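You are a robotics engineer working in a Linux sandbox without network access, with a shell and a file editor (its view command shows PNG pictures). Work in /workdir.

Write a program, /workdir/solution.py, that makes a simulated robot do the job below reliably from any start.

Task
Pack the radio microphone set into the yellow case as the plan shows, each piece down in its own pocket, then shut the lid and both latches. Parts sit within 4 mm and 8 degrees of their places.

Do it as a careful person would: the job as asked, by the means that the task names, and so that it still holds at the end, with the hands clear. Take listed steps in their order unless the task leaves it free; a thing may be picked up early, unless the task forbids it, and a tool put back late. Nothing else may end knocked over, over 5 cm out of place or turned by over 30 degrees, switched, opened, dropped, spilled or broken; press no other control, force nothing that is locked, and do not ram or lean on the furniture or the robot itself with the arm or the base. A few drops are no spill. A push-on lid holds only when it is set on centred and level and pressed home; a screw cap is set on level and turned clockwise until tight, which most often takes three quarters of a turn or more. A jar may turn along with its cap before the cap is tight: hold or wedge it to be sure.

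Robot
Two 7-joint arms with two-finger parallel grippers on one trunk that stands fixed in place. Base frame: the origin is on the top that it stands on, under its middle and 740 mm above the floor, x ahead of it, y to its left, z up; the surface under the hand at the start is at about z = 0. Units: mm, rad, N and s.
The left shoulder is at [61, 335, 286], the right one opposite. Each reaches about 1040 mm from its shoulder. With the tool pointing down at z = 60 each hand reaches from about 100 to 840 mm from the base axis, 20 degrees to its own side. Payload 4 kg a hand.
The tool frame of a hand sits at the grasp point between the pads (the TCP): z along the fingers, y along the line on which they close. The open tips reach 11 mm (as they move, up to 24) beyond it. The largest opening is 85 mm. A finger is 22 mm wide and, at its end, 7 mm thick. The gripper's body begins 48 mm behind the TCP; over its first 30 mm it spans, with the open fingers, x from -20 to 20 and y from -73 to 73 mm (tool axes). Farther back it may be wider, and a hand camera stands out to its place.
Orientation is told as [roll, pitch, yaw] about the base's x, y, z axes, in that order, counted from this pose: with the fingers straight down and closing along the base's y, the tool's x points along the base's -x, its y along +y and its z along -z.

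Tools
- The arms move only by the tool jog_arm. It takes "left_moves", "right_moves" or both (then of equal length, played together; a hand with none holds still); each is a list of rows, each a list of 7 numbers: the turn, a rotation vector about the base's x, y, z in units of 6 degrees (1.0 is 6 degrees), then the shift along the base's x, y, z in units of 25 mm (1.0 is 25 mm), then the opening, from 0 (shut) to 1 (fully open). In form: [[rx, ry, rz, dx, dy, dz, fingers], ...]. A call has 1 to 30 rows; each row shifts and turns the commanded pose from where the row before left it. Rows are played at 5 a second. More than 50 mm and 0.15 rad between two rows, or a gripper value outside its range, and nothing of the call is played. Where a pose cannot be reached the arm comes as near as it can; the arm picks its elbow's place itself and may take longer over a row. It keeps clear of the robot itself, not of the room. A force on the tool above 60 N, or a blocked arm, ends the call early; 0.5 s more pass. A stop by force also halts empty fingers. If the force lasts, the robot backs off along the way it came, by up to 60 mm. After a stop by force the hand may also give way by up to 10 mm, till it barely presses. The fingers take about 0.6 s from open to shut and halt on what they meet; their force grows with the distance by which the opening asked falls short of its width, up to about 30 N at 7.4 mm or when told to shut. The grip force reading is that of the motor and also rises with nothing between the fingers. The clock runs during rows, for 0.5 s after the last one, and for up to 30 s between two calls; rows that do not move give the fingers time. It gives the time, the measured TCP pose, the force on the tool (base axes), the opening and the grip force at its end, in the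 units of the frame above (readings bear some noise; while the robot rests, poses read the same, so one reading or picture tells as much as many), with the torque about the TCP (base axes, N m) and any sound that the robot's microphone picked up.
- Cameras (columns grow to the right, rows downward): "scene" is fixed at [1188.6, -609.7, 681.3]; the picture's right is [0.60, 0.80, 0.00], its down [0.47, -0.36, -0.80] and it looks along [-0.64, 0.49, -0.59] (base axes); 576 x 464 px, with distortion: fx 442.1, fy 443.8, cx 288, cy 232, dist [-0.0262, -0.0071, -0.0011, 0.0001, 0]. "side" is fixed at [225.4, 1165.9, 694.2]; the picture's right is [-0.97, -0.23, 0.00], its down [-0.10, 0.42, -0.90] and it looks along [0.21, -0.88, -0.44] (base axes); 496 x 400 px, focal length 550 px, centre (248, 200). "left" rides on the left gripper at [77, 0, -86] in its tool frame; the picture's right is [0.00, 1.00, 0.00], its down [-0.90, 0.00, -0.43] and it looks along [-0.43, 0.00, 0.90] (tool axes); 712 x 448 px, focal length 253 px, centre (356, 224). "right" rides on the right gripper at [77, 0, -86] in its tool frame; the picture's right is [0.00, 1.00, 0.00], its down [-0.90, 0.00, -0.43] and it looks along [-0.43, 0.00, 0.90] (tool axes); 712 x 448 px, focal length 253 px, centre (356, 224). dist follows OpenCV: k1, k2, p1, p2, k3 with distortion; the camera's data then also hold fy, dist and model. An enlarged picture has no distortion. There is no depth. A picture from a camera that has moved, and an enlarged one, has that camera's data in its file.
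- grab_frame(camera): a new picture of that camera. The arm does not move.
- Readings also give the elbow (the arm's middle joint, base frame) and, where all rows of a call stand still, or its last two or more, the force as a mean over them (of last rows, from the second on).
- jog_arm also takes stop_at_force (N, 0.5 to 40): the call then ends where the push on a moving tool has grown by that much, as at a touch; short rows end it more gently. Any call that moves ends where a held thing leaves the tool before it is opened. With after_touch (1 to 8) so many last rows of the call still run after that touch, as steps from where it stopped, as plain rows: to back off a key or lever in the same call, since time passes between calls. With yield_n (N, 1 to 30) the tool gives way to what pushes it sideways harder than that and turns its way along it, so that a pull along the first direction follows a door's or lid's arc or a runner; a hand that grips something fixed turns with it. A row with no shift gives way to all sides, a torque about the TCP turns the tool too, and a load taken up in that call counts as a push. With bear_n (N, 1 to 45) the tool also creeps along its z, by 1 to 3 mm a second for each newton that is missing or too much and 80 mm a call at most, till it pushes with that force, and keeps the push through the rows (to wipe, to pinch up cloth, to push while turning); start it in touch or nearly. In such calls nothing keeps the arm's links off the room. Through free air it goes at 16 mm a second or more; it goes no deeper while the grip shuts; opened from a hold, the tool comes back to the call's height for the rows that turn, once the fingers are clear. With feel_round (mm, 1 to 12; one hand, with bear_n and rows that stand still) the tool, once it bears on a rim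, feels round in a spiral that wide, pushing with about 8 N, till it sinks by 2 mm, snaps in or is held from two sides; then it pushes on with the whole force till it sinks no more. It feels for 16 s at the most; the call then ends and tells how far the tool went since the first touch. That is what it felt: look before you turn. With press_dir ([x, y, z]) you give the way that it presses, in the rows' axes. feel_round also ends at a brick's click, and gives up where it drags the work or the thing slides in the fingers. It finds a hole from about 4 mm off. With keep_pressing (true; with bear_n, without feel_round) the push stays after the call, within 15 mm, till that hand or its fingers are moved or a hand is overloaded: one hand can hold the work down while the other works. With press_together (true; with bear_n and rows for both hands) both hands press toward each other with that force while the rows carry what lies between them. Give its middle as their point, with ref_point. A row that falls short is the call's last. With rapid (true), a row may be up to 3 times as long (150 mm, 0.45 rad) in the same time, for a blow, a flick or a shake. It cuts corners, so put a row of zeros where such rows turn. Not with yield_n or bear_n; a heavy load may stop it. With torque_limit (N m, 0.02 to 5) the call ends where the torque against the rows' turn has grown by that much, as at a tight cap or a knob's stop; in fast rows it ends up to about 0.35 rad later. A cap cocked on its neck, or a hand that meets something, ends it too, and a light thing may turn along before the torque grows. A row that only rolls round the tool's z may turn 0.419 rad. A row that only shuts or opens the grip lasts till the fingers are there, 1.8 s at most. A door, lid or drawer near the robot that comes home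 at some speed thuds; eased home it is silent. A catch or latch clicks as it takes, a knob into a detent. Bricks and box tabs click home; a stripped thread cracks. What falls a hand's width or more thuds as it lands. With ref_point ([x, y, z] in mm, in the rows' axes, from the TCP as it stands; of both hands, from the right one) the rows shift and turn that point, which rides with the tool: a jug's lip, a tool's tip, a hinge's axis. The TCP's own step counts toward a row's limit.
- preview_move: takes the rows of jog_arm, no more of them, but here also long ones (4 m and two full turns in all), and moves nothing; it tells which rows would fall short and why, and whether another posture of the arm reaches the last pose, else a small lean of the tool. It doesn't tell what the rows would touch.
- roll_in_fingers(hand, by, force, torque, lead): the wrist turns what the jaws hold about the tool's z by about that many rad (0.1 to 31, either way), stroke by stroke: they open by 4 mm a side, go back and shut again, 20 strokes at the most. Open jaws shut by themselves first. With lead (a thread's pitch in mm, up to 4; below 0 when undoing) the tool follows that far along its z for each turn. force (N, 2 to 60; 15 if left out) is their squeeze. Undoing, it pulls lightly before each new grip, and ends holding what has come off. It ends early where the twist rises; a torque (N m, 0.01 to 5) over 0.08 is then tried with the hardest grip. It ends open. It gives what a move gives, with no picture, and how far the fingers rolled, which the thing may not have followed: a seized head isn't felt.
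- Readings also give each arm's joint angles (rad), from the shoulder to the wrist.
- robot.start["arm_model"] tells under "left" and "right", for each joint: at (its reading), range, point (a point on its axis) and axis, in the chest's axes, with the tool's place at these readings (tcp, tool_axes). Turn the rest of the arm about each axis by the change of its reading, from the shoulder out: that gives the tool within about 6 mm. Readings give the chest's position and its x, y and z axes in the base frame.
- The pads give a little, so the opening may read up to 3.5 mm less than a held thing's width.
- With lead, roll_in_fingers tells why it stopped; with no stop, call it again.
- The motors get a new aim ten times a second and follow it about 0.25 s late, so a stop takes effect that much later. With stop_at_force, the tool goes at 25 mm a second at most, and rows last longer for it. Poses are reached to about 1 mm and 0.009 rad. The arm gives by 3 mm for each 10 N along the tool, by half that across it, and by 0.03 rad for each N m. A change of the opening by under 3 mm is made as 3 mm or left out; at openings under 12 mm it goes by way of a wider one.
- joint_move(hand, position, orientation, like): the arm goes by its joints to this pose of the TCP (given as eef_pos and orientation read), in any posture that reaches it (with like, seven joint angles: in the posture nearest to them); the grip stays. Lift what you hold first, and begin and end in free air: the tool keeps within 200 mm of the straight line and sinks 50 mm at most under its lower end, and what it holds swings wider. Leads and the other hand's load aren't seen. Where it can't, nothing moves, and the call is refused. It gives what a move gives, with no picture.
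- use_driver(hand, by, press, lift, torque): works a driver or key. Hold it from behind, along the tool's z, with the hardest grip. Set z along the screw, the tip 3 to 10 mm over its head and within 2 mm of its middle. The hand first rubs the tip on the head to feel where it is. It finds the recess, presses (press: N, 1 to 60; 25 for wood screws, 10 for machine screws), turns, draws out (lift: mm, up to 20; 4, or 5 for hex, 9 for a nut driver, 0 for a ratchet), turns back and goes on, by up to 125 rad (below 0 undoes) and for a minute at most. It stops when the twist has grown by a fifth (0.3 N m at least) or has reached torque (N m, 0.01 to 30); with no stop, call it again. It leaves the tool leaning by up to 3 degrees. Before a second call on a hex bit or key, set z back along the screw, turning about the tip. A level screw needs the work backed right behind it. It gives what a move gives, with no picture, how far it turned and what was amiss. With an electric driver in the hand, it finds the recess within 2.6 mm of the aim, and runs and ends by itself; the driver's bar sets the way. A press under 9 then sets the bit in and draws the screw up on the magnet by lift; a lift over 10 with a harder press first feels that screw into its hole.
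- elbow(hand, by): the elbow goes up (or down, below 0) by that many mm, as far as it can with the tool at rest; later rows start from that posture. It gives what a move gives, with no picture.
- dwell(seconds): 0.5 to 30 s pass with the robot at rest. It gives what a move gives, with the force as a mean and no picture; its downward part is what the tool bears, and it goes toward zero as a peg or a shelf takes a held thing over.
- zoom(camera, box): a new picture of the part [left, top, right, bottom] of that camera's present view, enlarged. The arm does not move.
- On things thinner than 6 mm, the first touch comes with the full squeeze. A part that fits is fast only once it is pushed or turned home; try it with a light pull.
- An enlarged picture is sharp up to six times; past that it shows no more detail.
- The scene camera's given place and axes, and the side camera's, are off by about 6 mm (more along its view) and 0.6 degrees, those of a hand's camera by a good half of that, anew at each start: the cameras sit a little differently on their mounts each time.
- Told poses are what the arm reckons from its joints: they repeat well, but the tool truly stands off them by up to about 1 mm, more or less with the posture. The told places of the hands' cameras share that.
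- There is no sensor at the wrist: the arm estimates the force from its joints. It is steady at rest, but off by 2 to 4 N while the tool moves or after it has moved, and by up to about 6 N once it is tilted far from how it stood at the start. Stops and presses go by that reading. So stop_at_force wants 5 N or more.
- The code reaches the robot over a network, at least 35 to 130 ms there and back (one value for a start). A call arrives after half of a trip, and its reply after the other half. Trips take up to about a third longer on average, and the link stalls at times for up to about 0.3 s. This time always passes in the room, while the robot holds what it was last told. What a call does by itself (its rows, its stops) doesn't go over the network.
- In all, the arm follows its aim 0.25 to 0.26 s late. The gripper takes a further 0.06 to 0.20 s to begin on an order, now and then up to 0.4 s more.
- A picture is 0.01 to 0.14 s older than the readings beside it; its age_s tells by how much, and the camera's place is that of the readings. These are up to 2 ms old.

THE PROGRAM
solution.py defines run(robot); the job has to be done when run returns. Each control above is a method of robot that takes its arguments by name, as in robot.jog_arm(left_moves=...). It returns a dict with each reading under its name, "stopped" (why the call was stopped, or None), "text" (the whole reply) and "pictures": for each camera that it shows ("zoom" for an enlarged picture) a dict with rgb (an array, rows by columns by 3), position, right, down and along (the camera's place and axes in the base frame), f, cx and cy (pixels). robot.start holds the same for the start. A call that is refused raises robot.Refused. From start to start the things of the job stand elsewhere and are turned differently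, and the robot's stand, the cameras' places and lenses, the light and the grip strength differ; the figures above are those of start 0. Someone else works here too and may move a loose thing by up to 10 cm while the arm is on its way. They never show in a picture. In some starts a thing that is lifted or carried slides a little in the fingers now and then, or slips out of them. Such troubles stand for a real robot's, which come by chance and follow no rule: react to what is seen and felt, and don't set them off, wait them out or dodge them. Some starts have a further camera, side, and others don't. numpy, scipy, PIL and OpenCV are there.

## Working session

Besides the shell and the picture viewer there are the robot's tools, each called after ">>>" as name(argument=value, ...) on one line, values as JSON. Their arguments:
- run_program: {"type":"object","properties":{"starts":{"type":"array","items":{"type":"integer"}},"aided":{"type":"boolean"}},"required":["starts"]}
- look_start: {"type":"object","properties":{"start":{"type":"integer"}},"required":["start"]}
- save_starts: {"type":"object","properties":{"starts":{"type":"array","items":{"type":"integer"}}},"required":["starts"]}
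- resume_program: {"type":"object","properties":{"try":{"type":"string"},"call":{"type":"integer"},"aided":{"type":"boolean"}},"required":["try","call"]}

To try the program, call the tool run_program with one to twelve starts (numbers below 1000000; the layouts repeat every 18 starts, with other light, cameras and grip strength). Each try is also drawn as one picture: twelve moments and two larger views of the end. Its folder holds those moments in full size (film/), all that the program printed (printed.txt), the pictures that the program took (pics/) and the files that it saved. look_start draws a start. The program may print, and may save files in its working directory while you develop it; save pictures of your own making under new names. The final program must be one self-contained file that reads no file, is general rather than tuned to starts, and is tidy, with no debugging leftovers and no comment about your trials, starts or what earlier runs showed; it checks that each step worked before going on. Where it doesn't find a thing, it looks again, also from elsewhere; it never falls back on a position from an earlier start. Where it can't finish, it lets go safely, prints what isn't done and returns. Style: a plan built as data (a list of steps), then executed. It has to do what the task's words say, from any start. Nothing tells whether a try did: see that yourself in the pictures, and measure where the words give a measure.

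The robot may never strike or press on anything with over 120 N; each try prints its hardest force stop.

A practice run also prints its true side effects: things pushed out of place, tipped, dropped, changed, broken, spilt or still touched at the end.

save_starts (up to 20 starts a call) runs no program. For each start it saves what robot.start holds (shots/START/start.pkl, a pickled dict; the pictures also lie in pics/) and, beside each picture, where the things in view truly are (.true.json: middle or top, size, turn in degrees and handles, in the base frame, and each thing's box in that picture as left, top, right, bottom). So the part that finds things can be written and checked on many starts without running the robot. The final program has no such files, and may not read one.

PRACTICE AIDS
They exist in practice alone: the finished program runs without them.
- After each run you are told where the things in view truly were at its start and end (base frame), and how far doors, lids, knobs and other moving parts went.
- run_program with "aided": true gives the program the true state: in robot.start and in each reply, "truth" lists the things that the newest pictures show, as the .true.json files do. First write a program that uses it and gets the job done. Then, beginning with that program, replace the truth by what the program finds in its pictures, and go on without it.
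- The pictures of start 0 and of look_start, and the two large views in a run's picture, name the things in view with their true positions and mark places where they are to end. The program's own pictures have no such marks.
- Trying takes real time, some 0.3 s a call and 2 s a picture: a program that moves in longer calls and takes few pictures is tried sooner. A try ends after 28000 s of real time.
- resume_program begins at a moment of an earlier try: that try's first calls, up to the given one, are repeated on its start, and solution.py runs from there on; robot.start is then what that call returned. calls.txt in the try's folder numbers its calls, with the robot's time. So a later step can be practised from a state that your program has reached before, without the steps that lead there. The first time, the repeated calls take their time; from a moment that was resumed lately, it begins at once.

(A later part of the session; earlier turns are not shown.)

```bash
cd /workdir; grep GRIP runs/027_start112/moves.txt | cut -c1-170 | head -90
```

```text
163 270.8 GRIP jog_arm left 31.0 31.5 12.5 [177.7, 160.1, 50.4] ['fingers'] None
164 271.9 GRIP dwell left 31.0 32.4 5.7 [178.0, 159.9, 49.9] ['fingers'] None
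165 273.3 GRIP jog_arm left 31.0 31.3 0.0 [177.5, 160.1, 113.9] ['take'] stopped in row 5 (left hand): the held thing left the tool; the commanded pose is now the measure
168 274.7 GRIP jog_arm left 31.0 31.3 0.0 [177.6, 160.2, 199.7] ['recover'] None
169 275.8 GRIP dwell left 31.0 31.3 0.0 [177.5, 160.3, 199.4] ['recover'] None
171 280.0 GRIP jog_arm left 31.0 31.3 0.2 [259.6, 600.6, 385.8] ['recover'] None
172 281.0 GRIP dwell left 31.0 31.3 0.0 [259.7, 600.2, 385.9] ['recover'] None
173 283.3 GRIP joint_move left 31.0 31.3 0.0 [259.7, 600.2, 385.8] ['recover'] None
301 652.8 GRIP jog_arm left 31.0 28.8 0.0 [227.3, 219.9, 50.1] ['fingers'] None
302 653.8 GRIP dwell left 31.0 31.5 0.5 [227.3, 220.0, 49.8] ['fingers'] None
338 718.4 GRIP jog_arm left 31.0 29.2 22.8 [229.3, 221.9, 50.6] ['fingers'] None
339 719.5 GRIP dwell left 31.0 31.5 7.0 [229.4, 222.0, 49.5] ['fingers'] None
340 720.6 GRIP jog_arm left 31.0 31.5 0.0 [229.9, 221.9, 92.9] ['take'] stopped in row 4 (left hand): the held thing left the tool; the commanded pose is now the measured
343 722.2 GRIP jog_arm left 31.0 31.5 0.1 [229.5, 221.4, 199.7] ['recover'] None
344 723.3 GRIP dwell left 31.0 31.5 0.1 [229.5, 221.5, 199.5] ['recover'] None
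346 729.9 GRIP jog_arm left 31.0 31.5 0.2 [283.8, 551.2, 367.5] ['recover'] None
347 735.1 GRIP jog_arm left 31.0 31.5 0.1 [260.4, 600.4, 386.5] ['recover'] None
348 736.1 GRIP dwell left 31.0 31.5 0.1 [260.4, 600.4, 386.4] ['recover'] None
349 738.5 GRIP joint_move left 31.0 31.5 0.0 [260.0, 599.8, 385.9] ['recover'] None
380 809.1 GRIP jog_arm right 31.0 34.0 13.6 [502.8, -354.7, 49.2] ['fingers'] None
381 810.1 GRIP dwell right 31.0 35.2 0.1 [503.1, -354.6, 49.5] ['fingers'] None
419 887.4 GRIP jog_arm right 31.0 31.3 7.3 [503.1, -358.1, 48.7] ['fingers'] stopped in row 1 (right hand): the held thing left the tool; the commanded pose is now the me
420 888.5 GRIP dwell right 31.0 32.0 6.4 [503.3, -358.0, 48.8] ['fingers'] None
421 889.5 GRIP jog_arm right 31.0 31.3 0.2 [503.2, -358.0, 77.7] ['take'] stopped in row 3 (right hand): the held thing left the tool; the commanded pose is now the measu
424 891.1 GRIP jog_arm right 31.0 30.8 0.1 [503.2, -357.7, 200.0] ['recover'] None
425 892.2 GRIP dwell right 31.0 30.8 0.0 [503.3, -357.7, 199.8] ['recover'] None
427 895.5 GRIP jog_arm right 31.0 30.8 0.1 [259.6, -601.1, 386.1] ['recover'] None
428 896.6 GRIP dwell right 31.0 30.8 0.1 [259.9, -600.9, 385.9] ['recover'] None
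456 960.7 GRIP jog_arm right 31.0 30.4 25.3 [506.6, -360.7, 50.7] ['fingers'] None
457 961.7 GRIP dwell right 31.0 32.4 4.2 [506.9, -360.8, 50.2] ['fingers'] None
458 963.5 GRIP jog_arm right 31.0 32.4 4.4 [506.9, -361.1, 125.3] ['take'] None
459 964.5 GRIP dwell right 31.0 32.4 4.2 [507.0, -360.9, 125.0] ['take'] None
461 968.0 GRIP jog_arm right 31.0 32.4 4.2 [536.8, -119.0, 153.7] ['insert'] None
462 969.0 GRIP dwell right 31.0 32.4 3.9 [536.7, -119.3, 153.8] ['insert'] None
465 970.0 GRIP jog_arm right 31.0 32.4 4.2 [536.3, -117.5, 153.8] ['insert'] None
466 971.1 GRIP dwell right 31.0 32.4 3.6 [536.2, -117.4, 153.8] ['insert'] None
467 973.8 GRIP jog_arm right 31.0 32.4 4.1 [535.9, -117.6, 102.2] ['feel'] None
468 974.9 GRIP dwell right 31.0 32.4 4.3 [535.8, -117.5, 102.0] ['feel'] None
470 975.9 GRIP jog_arm right 31.0 32.4 4.4 [535.8, -117.5, 102.0] ['insert'] None
471 977.0 GRIP dwell right 31.0 32.4 4.3 [535.8, -117.5, 102.0] ['insert'] None
472 978.7 GRIP jog_arm right 31.0 32.9 4.5 [536.6, -117.5, 76.0] ['feel'] None
473 979.8 GRIP dwell right 31.0 32.9 4.4 [536.6, -117.5, 76.0] ['feel'] None
646 1236.6 GRIP jog_arm right 28.0 28.1 0.2 [297.7, -31.0, 83.0] ['fingers'] None
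647 1237.7 GRIP dwell right 28.0 28.1 0.0 [297.7, -31.0, 82.9] ['fingers'] None
648 1239.2 GRIP jog_arm right 28.0 28.1 0.0 [297.5, -30.9, 158.2] ['insert'] None
649 1240.3 GRIP dwell right 28.0 28.1 0.1 [297.5, -30.8, 157.7] ['insert'] None
679 1284.0 GRIP jog_arm right 28.0 28.1 0.0 [344.9, -77.9, 84.4] ['fingers'] None
680 1285.1 GRIP dwell right 28.0 28.1 0.0 [345.0, -77.9, 84.5] ['fingers'] None
681 1286.6 GRIP jog_arm right 28.0 28.1 0.1 [345.1, -78.2, 159.5] ['insert'] None
682 1287.7 GRIP dwell right 28.0 28.1 0.1 [345.1, -78.3, 159.6] ['insert'] None
742 1385.0 GRIP jog_arm left 30.0 29.9 0.0 [452.4, -189.5, 89.8] ['fingers'] None
743 1386.0 GRIP dwell left 30.0 29.9 0.0 [452.4, -189.5, 89.7] ['fingers'] None
744 1387.6 GRIP jog_arm left 30.0 29.9 0.0 [452.6, -189.0, 164.4] ['insert'] None
745 1388.6 GRIP dwell left 30.0 29.9 0.0 [452.2, -189.4, 164.2] ['insert'] None
748 1395.1 GRIP jog_arm left 30.0 29.9 0.1 [260.1, 599.6, 385.9] ['pack'] None
749 1396.1 GRIP dwell left 30.0 29.9 0.1 [260.1, 599.7, 385.9] ['pack'] None
750 1399.4 GRIP joint_move left 30.0 29.9 0.1 [259.8, 599.6, 385.4] ['pack'] None
752 1404.8 GRIP jog_arm left 30.0 29.9 0.0 [259.8, 599.9, 385.3] ['take'] None
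753 1405.9 GRIP dwell left 30.0 29.9 0.0 [259.8, 599.9, 385.3] ['take'] None
755 1406.8 GRIP jog_arm left 30.0 29.9 0.0 [259.8, 599.9, 385.3] ['take'] None
756 1407.9 GRIP dwell left 30.0 29.9 0.0 [259.9, 599.9, 385.3] ['take'] None
757 1410.4 GRIP jog_arm left 30.0 29.9 0.0 [259.9, 599.9, 385.3] ['feel'] None
758 1411.5 GRIP dwell left 30.0 29.9 0.0 [259.9, 599.9, 385.3] ['feel'] None
759 1412.7 GRIP jog_arm left 30.0 29.9 0.0 [259.9, 599.9, 385.3] ['fingers'] None
760 1413.7 GRIP dwell left 30.0 29.9 0.2 [259.9, 599.9, 385.3] ['fingers'] None
761 1415.5 GRIP jog_arm left 30.0 29.9 0.0 [259.9, 599.9, 385.3] ['take'] None
762 1416.5 GRIP dwell left 30.0 29.9 0.0 [259.9, 599.9, 385.3] ['take'] None
764 1421.0 GRIP jog_arm left 30.0 29.9 0.1 [259.9, 599.8, 385.2] ['insert'] None
765 1422.0 GRIP dwell left 30.0 29.9 0.1 [259.9, 599.8, 385.3] ['insert'] None
768 1423.2 GRIP jog_arm left 30.0 29.9 0.2 [259.9, 599.9, 385.3] ['insert'] None
769 1424.2 GRIP dwell left 30.0 29.9 0.0 [259.9, 599.8, 385.3] ['insert'] None
770 1427.0 GRIP jog_arm left 30.0 29.9 0.0 [259.9, 599.9, 385.3] ['feel'] None
771 1428.0 GRIP dwell left 30.0 29.9 0.1 [259.9, 599.9, 385.3] ['feel'] None
773 1429.1 GRIP jog_arm left 30.0 29.9 0.1 [259.9, 599.9, 385.3] ['insert'] None
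774 1430.1 GRIP dwell left 30.0 29.9 0.1 [259.9, 599.9, 385.3] ['insert'] None
775 1431.9 GRIP jog_arm left 30.0 29.9 0.0 [259.9, 599.8, 385.3] ['feel'] None
776 1432.9 GRIP dwell left 30.0 29.9 0.1 [259.9, 599.9, 385.3] ['feel'] None
777 1434.4 GRIP jog_arm left 30.0 29.9 0.1 [259.9, 599.9, 385.3] ['fingers'] None
777 1434.4 GRIP jog_arm right 30.0 29.9 0.1 [398.6, -132.0, 95.7] ['fingers'] None
778 1435.4 GRIP dwell left 30.0 29.9 0.1 [259.9, 599.9, 385.3] ['fingers'] None
778 1435.4 GRIP dwell right 30.0 29.9 0.0 [398.6, -132.0, 95.7] ['fingers'] None
779 1437.0 GRIP jog_arm left 30.0 29.9 0.0 [259.9, 599.9, 385.3] ['insert'] None
779 1437.0 GRIP jog_arm right 30.0 29.9 0.1 [398.1, -131.9, 171.6] ['insert'] None
780 1438.0 GRIP dwell left 30.0 29.9 0.1 [259.9, 599.8, 385.3] ['insert'] None
780 1438.0 GRIP dwell right 30.0 29.9 0.0 [398.1, -132.0, 171.1] ['insert'] None
782 1439.4 GRIP jog_arm left 30.0 29.9 0.0 [259.9, 599.9, 385.3] ['fingers'] None
783 1440.5 GRIP dwell left 30.0 29.9 0.1 [259.9, 599.9, 385.3] ['fingers'] None
784 1443.2 GRIP jog_arm left 30.0 29.9 0.0 [259.9, 599.9, 385.3] ['feel'] None
785 1444.2 GRIP dwell left 30.0 29.9 0.1 [259.9, 599.9, 385.3] ['feel'] None
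786 1445.6 GRIP jog_arm left 30.0 29.9 0.1 [259.9, 599.8, 385.3] ['pat'] None
```

```bash
cd /workdir; grep GRIP runs/027_start109/moves.txt | cut -c1-150 | head -24; echo; cut -c1-170 runs/027_start113/log.txt | head -90
```

```text
170 307.4 GRIP jog_arm right 31.0 34.1 14.3 [74.1, 93.1, 47.8] ['fingers'] stopped in row 1 (right hand): the held thing left the tool; the commanded 
171 308.5 GRIP dwell right 31.0 32.8 4.6 [74.1, 93.1, 47.9] ['fingers'] None
172 311.0 GRIP jog_arm right 31.0 32.8 4.7 [73.5, 93.6, 122.4] ['take'] None
173 312.1 GRIP dwell right 31.0 32.8 5.1 [73.5, 93.7, 122.7] ['take'] None
175 318.4 GRIP jog_arm right 31.0 32.8 4.8 [401.1, -38.5, 152.1] ['insert'] None
176 319.5 GRIP dwell right 31.0 32.8 4.5 [401.3, -38.0, 152.2] ['insert'] None
179 320.7 GRIP jog_arm right 31.0 32.8 4.8 [402.3, -37.2, 152.0] ['insert'] None
180 321.8 GRIP dwell right 31.0 32.8 4.7 [402.3, -37.3, 152.2] ['insert'] None
181 324.6 GRIP jog_arm right 31.0 32.8 4.4 [401.9, -36.4, 100.5] ['feel'] None
182 325.7 GRIP dwell right 31.0 32.8 5.2 [402.0, -36.5, 100.5] ['feel'] None
184 326.8 GRIP jog_arm right 31.0 32.8 4.3 [402.0, -36.5, 100.5] ['insert'] None
185 327.9 GRIP dwell right 31.0 32.8 5.2 [402.0, -36.5, 100.5] ['insert'] None
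186 329.7 GRIP jog_arm right 31.0 32.8 4.6 [402.5, -36.3, 73.5] ['feel'] None
187 330.8 GRIP dwell right 31.0 32.8 4.2 [402.5, -36.3, 73.5] ['feel'] None
207 370.7 GRIP jog_arm right 31.0 30.7 7.2 [731.2, -378.3, 50.7] ['fingers'] None
208 371.8 GRIP dwell right 31.0 30.4 6.5 [731.2, -378.3, 50.7] ['fingers'] None
209 373.7 GRIP jog_arm right 31.0 30.4 6.5 [731.0, -378.3, 124.8] ['take'] None
210 374.8 GRIP dwell right 31.0 30.4 6.1 [731.0, -378.4, 124.5] ['take'] None
212 381.1 GRIP jog_arm right 31.0 30.4 6.8 [605.2, -172.6, 153.2] ['insert'] None
213 382.2 GRIP dwell right 31.0 30.4 6.6 [605.4, -172.9, 153.4] ['insert'] None
216 383.4 GRIP jog_arm right 31.0 30.4 5.9 [602.2, -173.8, 156.4] ['insert'] None
217 384.7 GRIP dwell right 31.0 30.4 6.1 [602.3, -173.7, 156.1] ['insert'] None
218 387.5 GRIP jog_arm right 31.0 30.4 6.0 [600.6, -172.4, 105.1] ['feel'] None
219 388.5 GRIP dwell right 31.0 30.4 5.7 [600.6, -172.3, 105.2] ['feel'] None

[5 13s] swing_out  
[10 25s] swing_out  
[10 25s] raise_hands [[-0.8, 0.0, 0.1, 1.6, -0.0, 1.5, 0.0], [-1.0, 0.0, -0.1, 1.6, 0.0, 1.5, 0.0]] 
[15 32s] visit right [ 362. -191.  386.] [ 14. 204.] share 0.97 
[16 32s] see_case   #0 True 0.84/585 case [ 433.2 -132.5] 135.17 err [2.2 1.5] 0.2 
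[16 32s] hunt_case  
[16 32s] find_case case [ 433.2 -132.5] 135.17 err [2.2 1.5] 0.2 cpu 2.0
[18 32s] match_plan   0.09 [440. 122.  -0.] 
[18 32s] match_plan   0.10 [ 738. -748.    0.] 
[18 32s] match_plan   0.74 [ 462. -631.   -0.] 
[18 32s] match_plan   0.77 [ 467. -632.   -0.] 
[18 32s] match_plan   0.73 [ 462. -631.   -0.] 
[18 32s] match_plan   0.77 [ 467. -632.   -0.] 
[18 32s] find_plan [ 467. -632.   -0.] 138.6 cpu 2.6
[22 47s] visit right [449. -85. 262.] [ -4. 402.] share 0.68 
[26 54s] visit right [ 466. -147.  173.] [ 18. 290.] share 0.89 
[30 60s] visit right [ 415. -101.  152.] [ 15. 198.] share 0.89 
[39 79s] visit left [374. -73. 258.] [  -8. -282.] share 0.59 
[44 90s] visit left [ 449. -144.  171.] [ 13. -90.] share 0.97 
[48 95s] visit left [ 363. -135.  153.] [   5. -174.] share 0.91 
[49 95s] calibrate support 0.82 3511 
[49 95s] calibrate_cameras case [ 432.5 -134.6] 135.40 err [ 1.5 -0.6] 0.4[([-2.1, -3.1, -6.0], [-0.0, -0.26, -0.07]), ([1.8, 2.5, 1.7], [0.2, 0.01, -0.26])] cpu 1.6
[56 113s] visit right [ 556. -549.  369.] [ -9. 252.] share 0.95 
[57 113s] match_plan   0.78 [ 462. -634.    0.] 
[57 113s] read_plan [ 462. -634.    0.] 138.7 [([460.0, -635.0, 133.0], 138.0)]True 
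[60 118s] visit right [ 659. -189.  320.] [ 16. 240.] share 0.15 
[62 118s] match   #9 red microphone 0.84 [ 796. -234.   19.] err [ 2.6  0.6 -0. ] -0.2 tilt 2 
[63 118s] match   #10 red belt pack 0.92 [232.  21.  33.] err [ 2.5 -2.9 -0. ] 1.4 tilt 0 
[63 118s] read_label   [0.65 0.15] 
[64 118s] match   #11 blue microphone 0.59 [364. 176.  19.] err [ 34.4 -34.9  -0. ] 179.7 tilt 2 
[65 118s] match   #12 blue belt pack 0.86 [ 803. -346.   33.] err [ 2.7  1.  -0. ] 0.1 tilt 0 
[65 118s] read_label   [0.92 0.16] 
[66 118s] match   #13 spare cell 0.84 [ 647. -246.   29.] err [ 2.  0. -0.] -0.0 tilt 0 
[66 118s] read_label   [0.93 0.41] 
[67 118s] match   #14 windshield 0.89 [565. -29.  30.] err [ 1.3 -0.8 -0. ] -124.9 tilt 0 
[68 118s] match   #15 mains adapter 0.49 [ 583. -402.   28.] err [ 397.4 -359.9    0. ] -152.1 tilt 0 
[68 118s] read_label   [-0.01 -0.28] 
[69 118s] match   #16 receiver 0.81 [ 585. -405.   32.] err [ 3.2  0.1 -0. ] 0.5 tilt 0 
[69 118s] read_label   [0.93 0.12] 
[70 118s] match   #17 mains adapter 0.29 [ 830. -273.   28.] err [ 643.9 -230.7   -0. ] -98.5 tilt 0 
[70 118s] read_label   [-0.01 -0.  ] 
[76 143s] visit left [251. 133. 301.] [  -7. -226.] share 0.13 
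[78 143s] match   #19 windshield 0.89 [231. 204.  30.] err [-0.2 -1.5 -0. ] 130.5 tilt 0 
[79 143s] match   #20 lapel tin 0.21 [ -57. -165.   26.] err [-164.7 -211.7   -0. ] 66.4 tilt 0 
[79 143s] read_label   [ 0.12 -0.06] 
[80 143s] match   #21 lapel tin 0.75 [109.  45.  26.] err [ 1.5 -2.   0. ] 1.2 tilt 0 
[80 143s] read_label   [ 0.95 -0.23] 
[81 143s] match   #22 mains adapter 0.83 [189. -43.  28.] err [ 2.6 -1.4 -0. ] 179.9 tilt 0 
[81 143s] read_label   [-0.28  0.85] 
[84 152s] visit left [ 228. -353.  337.] [  22. -268.] share 0.11 
[92 169s] visit right [ 612. -448.  364.] [-5. 43.] share 0.12 
[99 182s] visit left [591. 105. 327.] [  16. -156.] share 0.17 
[104 197s] visit left [ 70. -66. 320.] [  25. -427.] share 0.13 
[114 227s] visit right [ 250. -511.  340.] [-2. -7.] share 0.11 
[120 248s] visit right [ -31. -165.  273.] [ 19. 405.] share 0.10 
[121 248s] survey SETBACK not found: spare cell
[127 269s] recover  
[130 274s] visit left [310. 119. 340.] [  23. -152.] share 0.15 
[137 287s] visit right [ 347. -492.  299.] [13. 21.] share 0.10 
[142 301s] visit right [ 687. -209.  358.] [ 21. 253.] share 0.15 
[146 309s] visit right [164.  42. 362.] [ 14. 362.] share 0.14 
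[151 319s] visit right [ 686. -454.  348.] [ 16. 217.] share 0.13 
[161 344s] visit left [  94. -128.  328.] [  18. -410.] share 0.15 
[171 369s] visit right [ 209. -517.  331.] [ -1. 276.] share 0.11 
[175 377s] visit right [582. 104. 286.] [ 18. 242.] share 0.16 
[176 377s] survey SETBACK not found: spare cell
[179 386s] recover  
[183 396s] visit left [425. 172. 340.] [   9. -308.] share 0.15 
[191 412s] visit right [ 606. -311.  352.] [ 17. 146.] share 0.14 
[195 418s] visit right [ 246. -350.  378.] [  3. 155.] share 0.09 
[200 428s] visit right [120. -67. 300.] [ 18. 309.] share 0.13 
[204 436s] visit right [ 591. -215.  380.] [ 24. 194.] share 0.16 
[208 443s] visit right [ 150. -492.  328.] [  4. 290.] share 0.12 
[212 451s] visit right [ 97.  55. 315.] [ 27. 312.] share 0.12 
[216 457s] visit right [627. -44. 361.] [ 18. 242.] share 0.16 
[217 457s] survey SETBACK not found: spare cell
[219 460s] feel   short 0.1 [ 0.   0.  -0.1] F [-2.5 -0.2  0. ] 
[224 470s] swing_out  
[224 470s] recover  
[227 476s] visit left [483. -27. 311.] [  12. -102.] share 0.13 
[234 488s] visit right [ 259. -500.  317.] [ -8. 103.] share 0.11 
[239 501s] visit right [ 101. -126.  327.] [ 23. 329.] share 0.14 
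[243 510s] visit right [ 684. -280.  314.] [ 14. 221.] share 0.15 
[251 526s] visit left [376. 314. 337.] [   4. -128.] share 0.15 
[258 535s] visit right [ 412. -551.  358.] [ 13. 123.] share 0.11 
[262 540s] visit right [ 731. -401.  272.] [ 22. 151.] share 0.14 
[271 565s] visit left [ 16. 115. 324.] [   1. -442.] share 0.12 
[272 565s] survey SETBACK not found: spare cell
[278 586s] recover  
[278 586s] END cpu 53 pics 53
```

```bash
cd /workdir; cat src/i_workplace.py
```

```text
# ---------------------------------------------------------------- getting about and looking round

SAFE_HEIGHT = 400.0     # above the open lid and the plan
HIGH_UP = (SAFE_HEIGHT - 15, SAFE_HEIGHT + 30)
AHEAD = Frame((400, 0, 0))  # the middle of what the hands reach
BEHIND = -40.0          # no hand goes farther back than this to look
SEARCH_RADIUS = 720.0   # how far from the case pieces are looked for
FALL_REACH = 250.0      # how far from where it was last seen a piece may lie fallen


class Workplace:
    """The two hands and what they have seen. One hand works while the other is parked."""

    def __init__(self, robot):
        self.robot = robot
        self.hands = [Hand(robot, side) for side in ("left", "right")]
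        self.scene = Scene()
        self.wanted = {pocket: pocket.kinds[0] for pocket in POCKETS}
        self.spots = []     # places on the table where pieces have stood
        self.lost = []      # where pieces were last seen that are now missing
        self.unrest = 0     # the setbacks since a piece last went in; they vary the choice of grasp and place
        self.dice = np.random.default_rng(1)

    def other(self, hand):
        return self.hands[hand is self.hands[0]]

    def solids(self, hand, without=None):
        other = self.other(hand)
        return self.scene.solids(without) + other.arm.solids(other.joints, other.opening)

    def blockers(self, hand, without=None):
        """What can hide something from a hand's camera."""
        return Solids(self.solids(hand, without) + hand.arm.solids(hand.joints, hand.opening)[:3])

    def travel(self, hand, goal):
        """Takes a hand, with what it holds, to a pose by a clear route."""
        load = hand.load
        spheres = load_spheres(load, hand.held, hand.opening) if load else hand_spheres(max(hand.opening, hand.grip))
        route = Space(hand.arm, self.solids(hand, load)).route(hand.joints, hand.aim, goal, spheres, bool(load), approved=hand.can)
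        if route is None:
            raise Setback(f"the {hand.side} hand has no clear way")
        hand.go(*route.poses, stride=34.0 if load else ROW_SHIFT)

    def swing_out(self, hand):
        """Raises a hand above everything, and brings its arm by the joints to where it parks."""
        reach = hand.aim[:2] - hand.arm.shoulder[:2]
        high = np.r_[hand.arm.shoulder[:2] + reach * min(1, 440 / np.linalg.norm(reach)), SAFE_HEIGHT + 50, hand.aim[3:]]
        for goal in (np.r_[hand.aim[:2], max(hand.aim[2], SAFE_HEIGHT - 20), hand.aim[3:]], high):
            hand.play(eased(hand.aim, goal, ROW_SHIFT))
            hand.aim = hand.pose
        if hand.pose[2] < SAFE_HEIGHT - 30 or not hand.jump(shifted(hand.park, 60 * UP)):
            raise Setback(f"the {hand.side} arm cannot take up its working posture")
        hand.go(np.r_[hand.park[:5], hand.aim[5]])

    def raise_hands(self):
        for hand in self.hands:
            if not hand.idle:
                self.swing_out(hand)

    def park(self, hand):
        """Takes a hand out of the way, and its arm back into the posture with the elbow on top."""
        if not hand.idle and not attempt("park a hand", self.travel, hand, hand.park):
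            hand.feel(shifted(hand.aim, np.clip(hand.aim[2] - 300, -100, 0) * hand.tool.axes[:, 2]))
            hand.aim = hand.pose
            if not attempt("park a hand", self.travel, hand, hand.park):
                self.swing_out(hand)
        if np.abs(hand.joints - hand.arm.posture(hand.park)).max() > 0.4:
            hand.jump(hand.park)

    def withdraw(self):
        for hand in self.hands:
            self.park(hand)

    def cleared(self, hand, poses):
        """Parks the other hand; whether this one can then go through some poses."""
        self.park(self.other(hand))
        return hand.can(poses)

    def visit(self, points, worth, heights, near, hands=None, facing=UP, suits=lambda pose: True):
        """Takes a hand to where it best sees these points; gives the hand and how well it sees each."""
        options = []
        for hand in hands or self.hands:
            solids = self.scene.solids() + self.other(hand).parked
            space, blockers = Space(hand.arm, solids), Solids([*solids, hand.arm.base])
            count = 700
            aims = points[self.dice.choice(len(points), count, p=worth / worth.sum())]
            height = self.dice.uniform(*heights, count)
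            poses = np.c_[aims[:, :2] + facing[:2] * height[:, None] + self.dice.normal(0, 0.4, (count, 2)) * height[:, None], height,
                          np.zeros(count), self.dice.uniform(-0.45, 0.5, count), self.dice.uniform(-np.pi, np.pi, count)]
            links, stretch = space.arm_gaps(poses)
            handy = (links > 25) & (stretch > 260) & (stretch < 700) & (poses[:, 0] > BEHIND)
            poses = poses[handy & np.array([suits(pose) for pose in poses])][:130]
            for pose in poses[space.gaps(poses, hand_spheres(FULL_OPENING)) > 35] if len(poses) else []:
                shares = hand.shares(pose, points, facing, near, blockers)
                gain = shares @ worth / (1 + np.linalg.norm(pose[:3] - hand.aim[:3]) / 3000)
                options.append((gain, hand, pose, shares, space))
        for gain, hand, pose, shares, space in sorted(options, key=lambda option: -option[0])[:15]:
            route = gain > 0 and space.route(hand.joints, hand.aim, pose, hand_spheres(FULL_OPENING), detours=25 * bool(self.scene.board))
            if route and self.cleared(hand, route.poses):
                hand.grip = FULL_OPENING
                hand.go(*route.poses)
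                return hand, shares
        raise Setback("no hand gets a view of the place")

    def empty_pockets(self):
        return [pocket for pocket in POCKETS if all(piece.pocket is not pocket for piece in self.scene.pieces)]

    def packed(self):
        return [piece for piece in self.scene.pieces if piece.pocket]

    def loose(self):
        return [piece for piece in self.scene.pieces if not piece.pocket]

    def missing(self):
        """The kinds of piece that are neither packed nor seen on the table."""
        kinds = list(THE_SET)
        for piece in self.scene.pieces:
            kinds.remove(piece.kind)
        return kinds

    def lose(self, piece):
        """Forgets where a piece is, so that it is looked for anew."""
        self.scene.pieces.remove(piece)
        self.lost.append(piece.frame.origin)

    def see_case(self, hand, picture, reach):
        """Fits the open case to a picture; False if it does not show within that reach of where it was."""
        case = self.scene.case
        frame, found = refine(picture, open_case_edges(self.empty_pockets()), case.frame, (reach / 2, reach / 2, 0.7, 0.003, 0.003, reach / 300),
                              self.blockers(hand), reaches=np.geomspace(reach, 1, 4))
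        if found.support < 0.5 - 4 / max(found.count, 1):
            return False
        case.frame = Frame.flat(*frame.origin[:2], frame.yaw)
        return True

    def hunt_case(self, hand, picture, reach, swing):
        """Finds the open case in a picture though it has been shifted and turned; False if it does not show."""
        case = self.scene.case
        before = case.frame
        case.frame = locate([picture], case_marks(), before, reach, swing)[1]
        frames = [case.frame @ Frame.flat(0, 0, yaw) for yaw in np.radians(np.arange(-4, 4.1, 1))]
        case.frame = search([picture], open_case_edges(self.empty_pockets()), frames, 15, 3, self.blockers(hand))[0][1]
        if self.see_case(hand, picture, 6):
            return True
        case.frame = before
        return False

    def overviews(self):
        """The first picture of every camera, and new ones of the fixed cameras."""
        shots = self.robot.start["pictures"]
        fixed = [name for name in shots if name not in ("left", "right")]
        return [*(hand.first_picture for hand in self.hands), *(Picture(shots[name]) for name in fixed),
                *(Picture(self.robot.grab_frame(camera=name)["pictures"][name]) for name in fixed)]

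    def find_case(self):
        """Goes over the places where the overviews seem to show the case, till it is seen from above."""
        guesses = [locate([picture], case_marks(), AHEAD, 800) for picture in self.overviews()]
        for _, frame in sorted(guesses, key=lambda guess: -guess[0]):
            self.scene.case = Case(frame)
            points = frame([(pocket.x, pocket.y, FOAM_TOP) for pocket in POCKETS])
            hand, _ = self.visit(points, np.ones(len(points)), HIGH_UP, 450)
            if self.hunt_case(hand, hand.look(), 250, np.pi):
                return
        raise Setback("the case is not in sight")

    def find_plan(self):
        """Finds the plan's board in the overviews, or else by looking round from high up."""
        pictures, ring, unseen = self.overviews(), circle(*self.scene.case.frame.origin[:2], 130, 450), np.ones(40)
        for _ in range(8):
            found = max((match_plan(picture, AHEAD, 900) for picture in pictures), key=lambda option: option.score)
            if found.score > FAINT:
                self.scene.board = found.frame
                return
            hand, shares = self.visit(ring, unseen, HIGH_UP, 600)
            pictures, unseen = [hand.look()], unseen * (1 - 0.7 * shares)
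        raise Setback("the plan is not in sight")

    def calibrate_cameras(self):
        """Finds how each hand's camera truly sits, from views of the empty case."""
        case = self.scene.case
        points = case.frame([(pocket.x, pocket.y, FOAM_TOP) for pocket in POCKETS])
        pictures = {}
        for hand in sorted(self.hands, key=lambda hand: np.linalg.norm(hand.aim[:3] - case.frame.origin)):
            yaws = []
            for heights in ((250, 330), (150, 200), (150, 200)):
                self.visit(points, np.ones(len(points)), heights, 260, [hand],
                           suits=lambda pose: all(abs(wrap(pose[5] - yaw)) > 1.2 for yaw in yaws))
                yaws.append(hand.aim[5])
                pictures.setdefault(hand, []).append(hand.look(points.mean(0), 170))
        frame, mounts, found = calibrate(case.frame, list(pictures.values()))
        if found.support < 0.45:
            self.find_case()
            raise Setback("the views of the case do not agree")
        case.frame = frame
        for hand, mount in zip(pictures, mounts):
            hand.mount = mount

    def read_plan(self):
        """Reads from the plan which of two like pieces goes where."""
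        pairs = [pocket for pocket in POCKETS if len(pocket.kinds) > 1]
        sheet = sheet_frame(self.scene.board)
        points = self.scene.board(np.concatenate([patch(pocket) for pocket in POCKETS]))
        hand, _ = self.visit(points + 6 * sheet.axes[:, 2], np.ones(len(points)), (250, SAFE_HEIGHT), 500, facing=sheet.axes[:, 2])
        picture = hand.look(points.mean(0), 250)
        score, board, _ = match_plan(picture, self.scene.board, 200)
        if score < FAINT:
            self.find_plan()
            raise Setback("the plan is not where it seemed to be")
        self.scene.board = board
        for pocket in pairs:
            pixels = picture.project(board(patch(pocket)))
            self.wanted[pocket] = max(pocket.kinds, key=lambda kind: sample(picture.channel(kind.tint), pixels).mean())
        if len({self.wanted[pocket] for pocket in pairs}) < len(pairs):
            raise Setback("the plan cannot be read")

    def notice(self, hand, picture):
        """Takes a closer look at whatever in a picture could be a missing piece that stands on the table."""
        for tint in ("red", "blue", "green", "orange", "gold", "pale"):
            for point in hints(picture, tint):
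                kinds = {kind for kind in self.missing() if kind.tint == tint or kind is TIN and tint == "pale"}
                blockers = self.blockers(hand)
                if np.linalg.norm(point - self.scene.case.frame.origin) > SEARCH_RADIUS:
                    continue
                if blockers.clearance(point[None, None], 0)[0] < 6 or blockers.hide(picture.camera.origin, point[None])[0]:
                    continue
                guesses = [(match(picture, kind, point, 30 if kind.size[0] > 100 else 20, blockers), kind)
                           for kind in kinds if kind.text or not self.lost]
                for guess, kind in sorted(guesses, key=lambda pair: -pair[0].score):
                    if guess.score > LIKELY + 0.1 * (tint == "pale") and guess.shown > 0.75 and self.identify(hand, kind, guess.frame):
                        break

    def identify(self, hand, kind, guess):
        """Keeps a piece if an enlarged picture shows it where it is guessed to be; its print tells which way round it is."""
        picture = hand.look(guess.origin, max(kind.size) / 2 + 25)
        found = match(picture, kind, guess.origin, 12, self.blockers(hand))
        ahead, back = read_label(picture, kind, found.frame) if kind.text else (1, 0)
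        if found.score < SURE or found.shown < 0.75 or max(ahead, back) < LEGIBLE:
            return False
        self.scene.pieces.append(Piece(kind, found.frame @ Frame.flat(0, 0, np.pi * (back > ahead))))
        self.spots += [found.frame.origin * (1, 1, 0)] * (not self.lost)
        return True

    def notice_fallen(self, picture, inspected):
        """Inspects the patches in a picture that could be a lost piece."""
        eye, known = picture.camera.origin, Solids(self.scene.solids())

        def resting(point):
            """Where a piece that shows in the direction of a point would lie on what is behind it."""
            ray = point + np.outer(np.arange(-130, 130, 4), unit(point - eye))
            return ray[max(np.argmax(known.hide(eye, ray)) - 7, 0)]

        for kind in set(self.missing()):
            alike = [solid for piece in self.scene.pieces if kind.tint in ("pale", piece.kind.tint) for solid in piece.solids()]
            if kind is TIN:
                alike += [solid for solid in self.scene.case.solids() if solid.name != "foam"]
            reach = FALL_REACH if kind.form == "box" else SEARCH_RADIUS
            points = [resting(point) for point in hints(picture, kind.tint, alike + board_solids(self.scene.board))
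                      if any(np.linalg.norm((point - last)[:2]) < reach for last in self.lost)]
            for point in points[:3]:
                if kind in self.missing() and all(other is not kind or np.linalg.norm(point - place) > 20 for other, place in inspected):
                    inspected.append((kind, point))
                    self.inspect(kind, point)

    def look_round(self, point, radius):
        """Enlarged pictures of a ball from up to three sides."""
        pictures = []
        for bearing in self.scene.case.frame.yaw + np.radians([-90, 0, 180, 90]):
            facing = turn(yaw=bearing) @ unit(np.array([0.7, 0, 1]))
            try:
                hand, _ = self.visit(point[None] + 15 * UP, np.ones(1), (190, 260), 260, facing=facing,
                                     suits=lambda pose: unit(self.hands[0].eye(pose).origin - point) @ facing > 0.92)
            except Setback:
                continue
            pictures.append(hand.look(point, radius))
            if len(pictures) == 3:
                break
        return pictures

    def inspect(self, kind, point):
        """Keeps a piece that lies near a point in whatever way, and gives up on those that it has pushed aside."""
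        pictures = self.look_round(point, max(kind.size) / 2 + 45)
        if len(pictures) < 2:
            return
        known, movable = self.scene.solids(), {other.kind.name for other in self.loose()} - {kind.name}
        found = match_fallen(pictures, kind, point, known, movable)
        if FAINT < found.score < BEYOND_DOUBT:
            found = max(found, match_fallen(pictures, kind, found.frame.origin, known, movable), key=lambda option: option.score)
        if found.score < (SURE + BEYOND_DOUBT) / 2:
            return
        piece = Piece(kind, oriented(pictures, kind, found.frame))
        if not piece.turns:
            piece.frame = standing(kind, piece.frame.origin, piece.frame.yaw)
        for other in self.loose():
            if piece.gap(other) < -7:
                self.lose(other)
        self.scene.pieces.append(piece)

    def count_in(self, piece):
        """Counts a loose piece as packed if it lies in its pocket."""
        local, axis = self.scene.case.frame.inverse() @ piece.frame, 0 if piece.kind.form == "mic" else 2
        for pocket in self.empty_pockets():
            place = seat(pocket)
            if self.wanted[pocket] is piece.kind and is_seated(local, place) and local.axes[:, axis] @ place.axes[:, axis] > 0.995:
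                piece.pocket, piece.seat = pocket, Frame(place.origin, local.axes)

    def sweep(self, around, reach, heights, views):
        """Looks over a part of the table, from where it shows most that is not yet seen, till no piece is missing."""
        steps = np.linspace(-reach, reach, 31)
        cells = np.array([(around[0] + x, around[1] + y, 40) for x in steps for y in steps if np.hypot(x, y) < reach])
        cells[self.scene.case.holds(cells) & bool(self.lost), 2] = CARRY_BOTTOM
        unseen, inspected = np.exp(-2 * (np.linalg.norm((cells - around)[:, :2], axis=1) / reach) ** 2), []
        for _ in range(views):
            if not self.missing():
                return
            gaps = Solids(self.scene.solids()[1:]).clearance(cells[:, None], 0, far=500)
            hand, shares = self.visit(cells, unseen * (gaps > 15) * np.exp(-(gaps / 200) ** 2) + 1e-9, heights, heights[1] + 30)
            picture = hand.look()
            self.notice(hand, picture)
            if self.lost:
                self.notice_fallen(picture, inspected)
            unseen = unseen * (1 - 0.9 * shares)

    def survey(self):
        """Looks for the missing pieces: first where they were last seen, then all over the table."""
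        for last in self.lost[::-1]:
            self.sweep(last, FALL_REACH, (200, 300), 3)
        self.sweep(self.scene.case.frame.origin, SEARCH_RADIUS, (230, SAFE_HEIGHT), 8)
        if self.missing():
            raise Setback("not found: " + ", ".join(kind.name for kind in self.missing()))
        self.lost = []
        for piece in self.loose():
            self.count_in(piece)

    def track(self, hand, picture, piece):
        """Follows a loose piece in a picture; gives how far it has moved, or None if it does not show near where it was."""
        blockers = self.blockers(hand, piece)
        start = search([picture], piece_edges(piece.kind), [piece.frame], 9, 3, blockers)[0][1]
        found = settle([picture], piece.kind, start, blockers)
        moved = np.linalg.norm(found.frame.origin - piece.frame.origin)
        if found.score < (FAINT if moved < 3 else SURE):
            return None
        piece.frame = found.frame
        return moved

    def review(self, hand, wanted):
        """Looks anew at the wanted piece under a hand, and at the loose ones around it."""
        picture, changed = hand.look(), []
        for piece in self.loose():
            shown = judge(picture, piece_edges(piece.kind), piece.frame, self.blockers(hand, piece)).shown
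            if piece is wanted or shown > 0.55 and np.linalg.norm(piece.frame.origin - picture.camera.origin) < 330:
                moved = self.track(hand, picture, piece)
                if moved is None and (piece is wanted or shown > 0.8):
                    self.lose(piece)
                if piece not in self.scene.pieces or moved and moved > 8:
                    changed.append(piece.kind.name)
        if changed:
            raise Setback("not where it was: " + ", ".join(changed))
```

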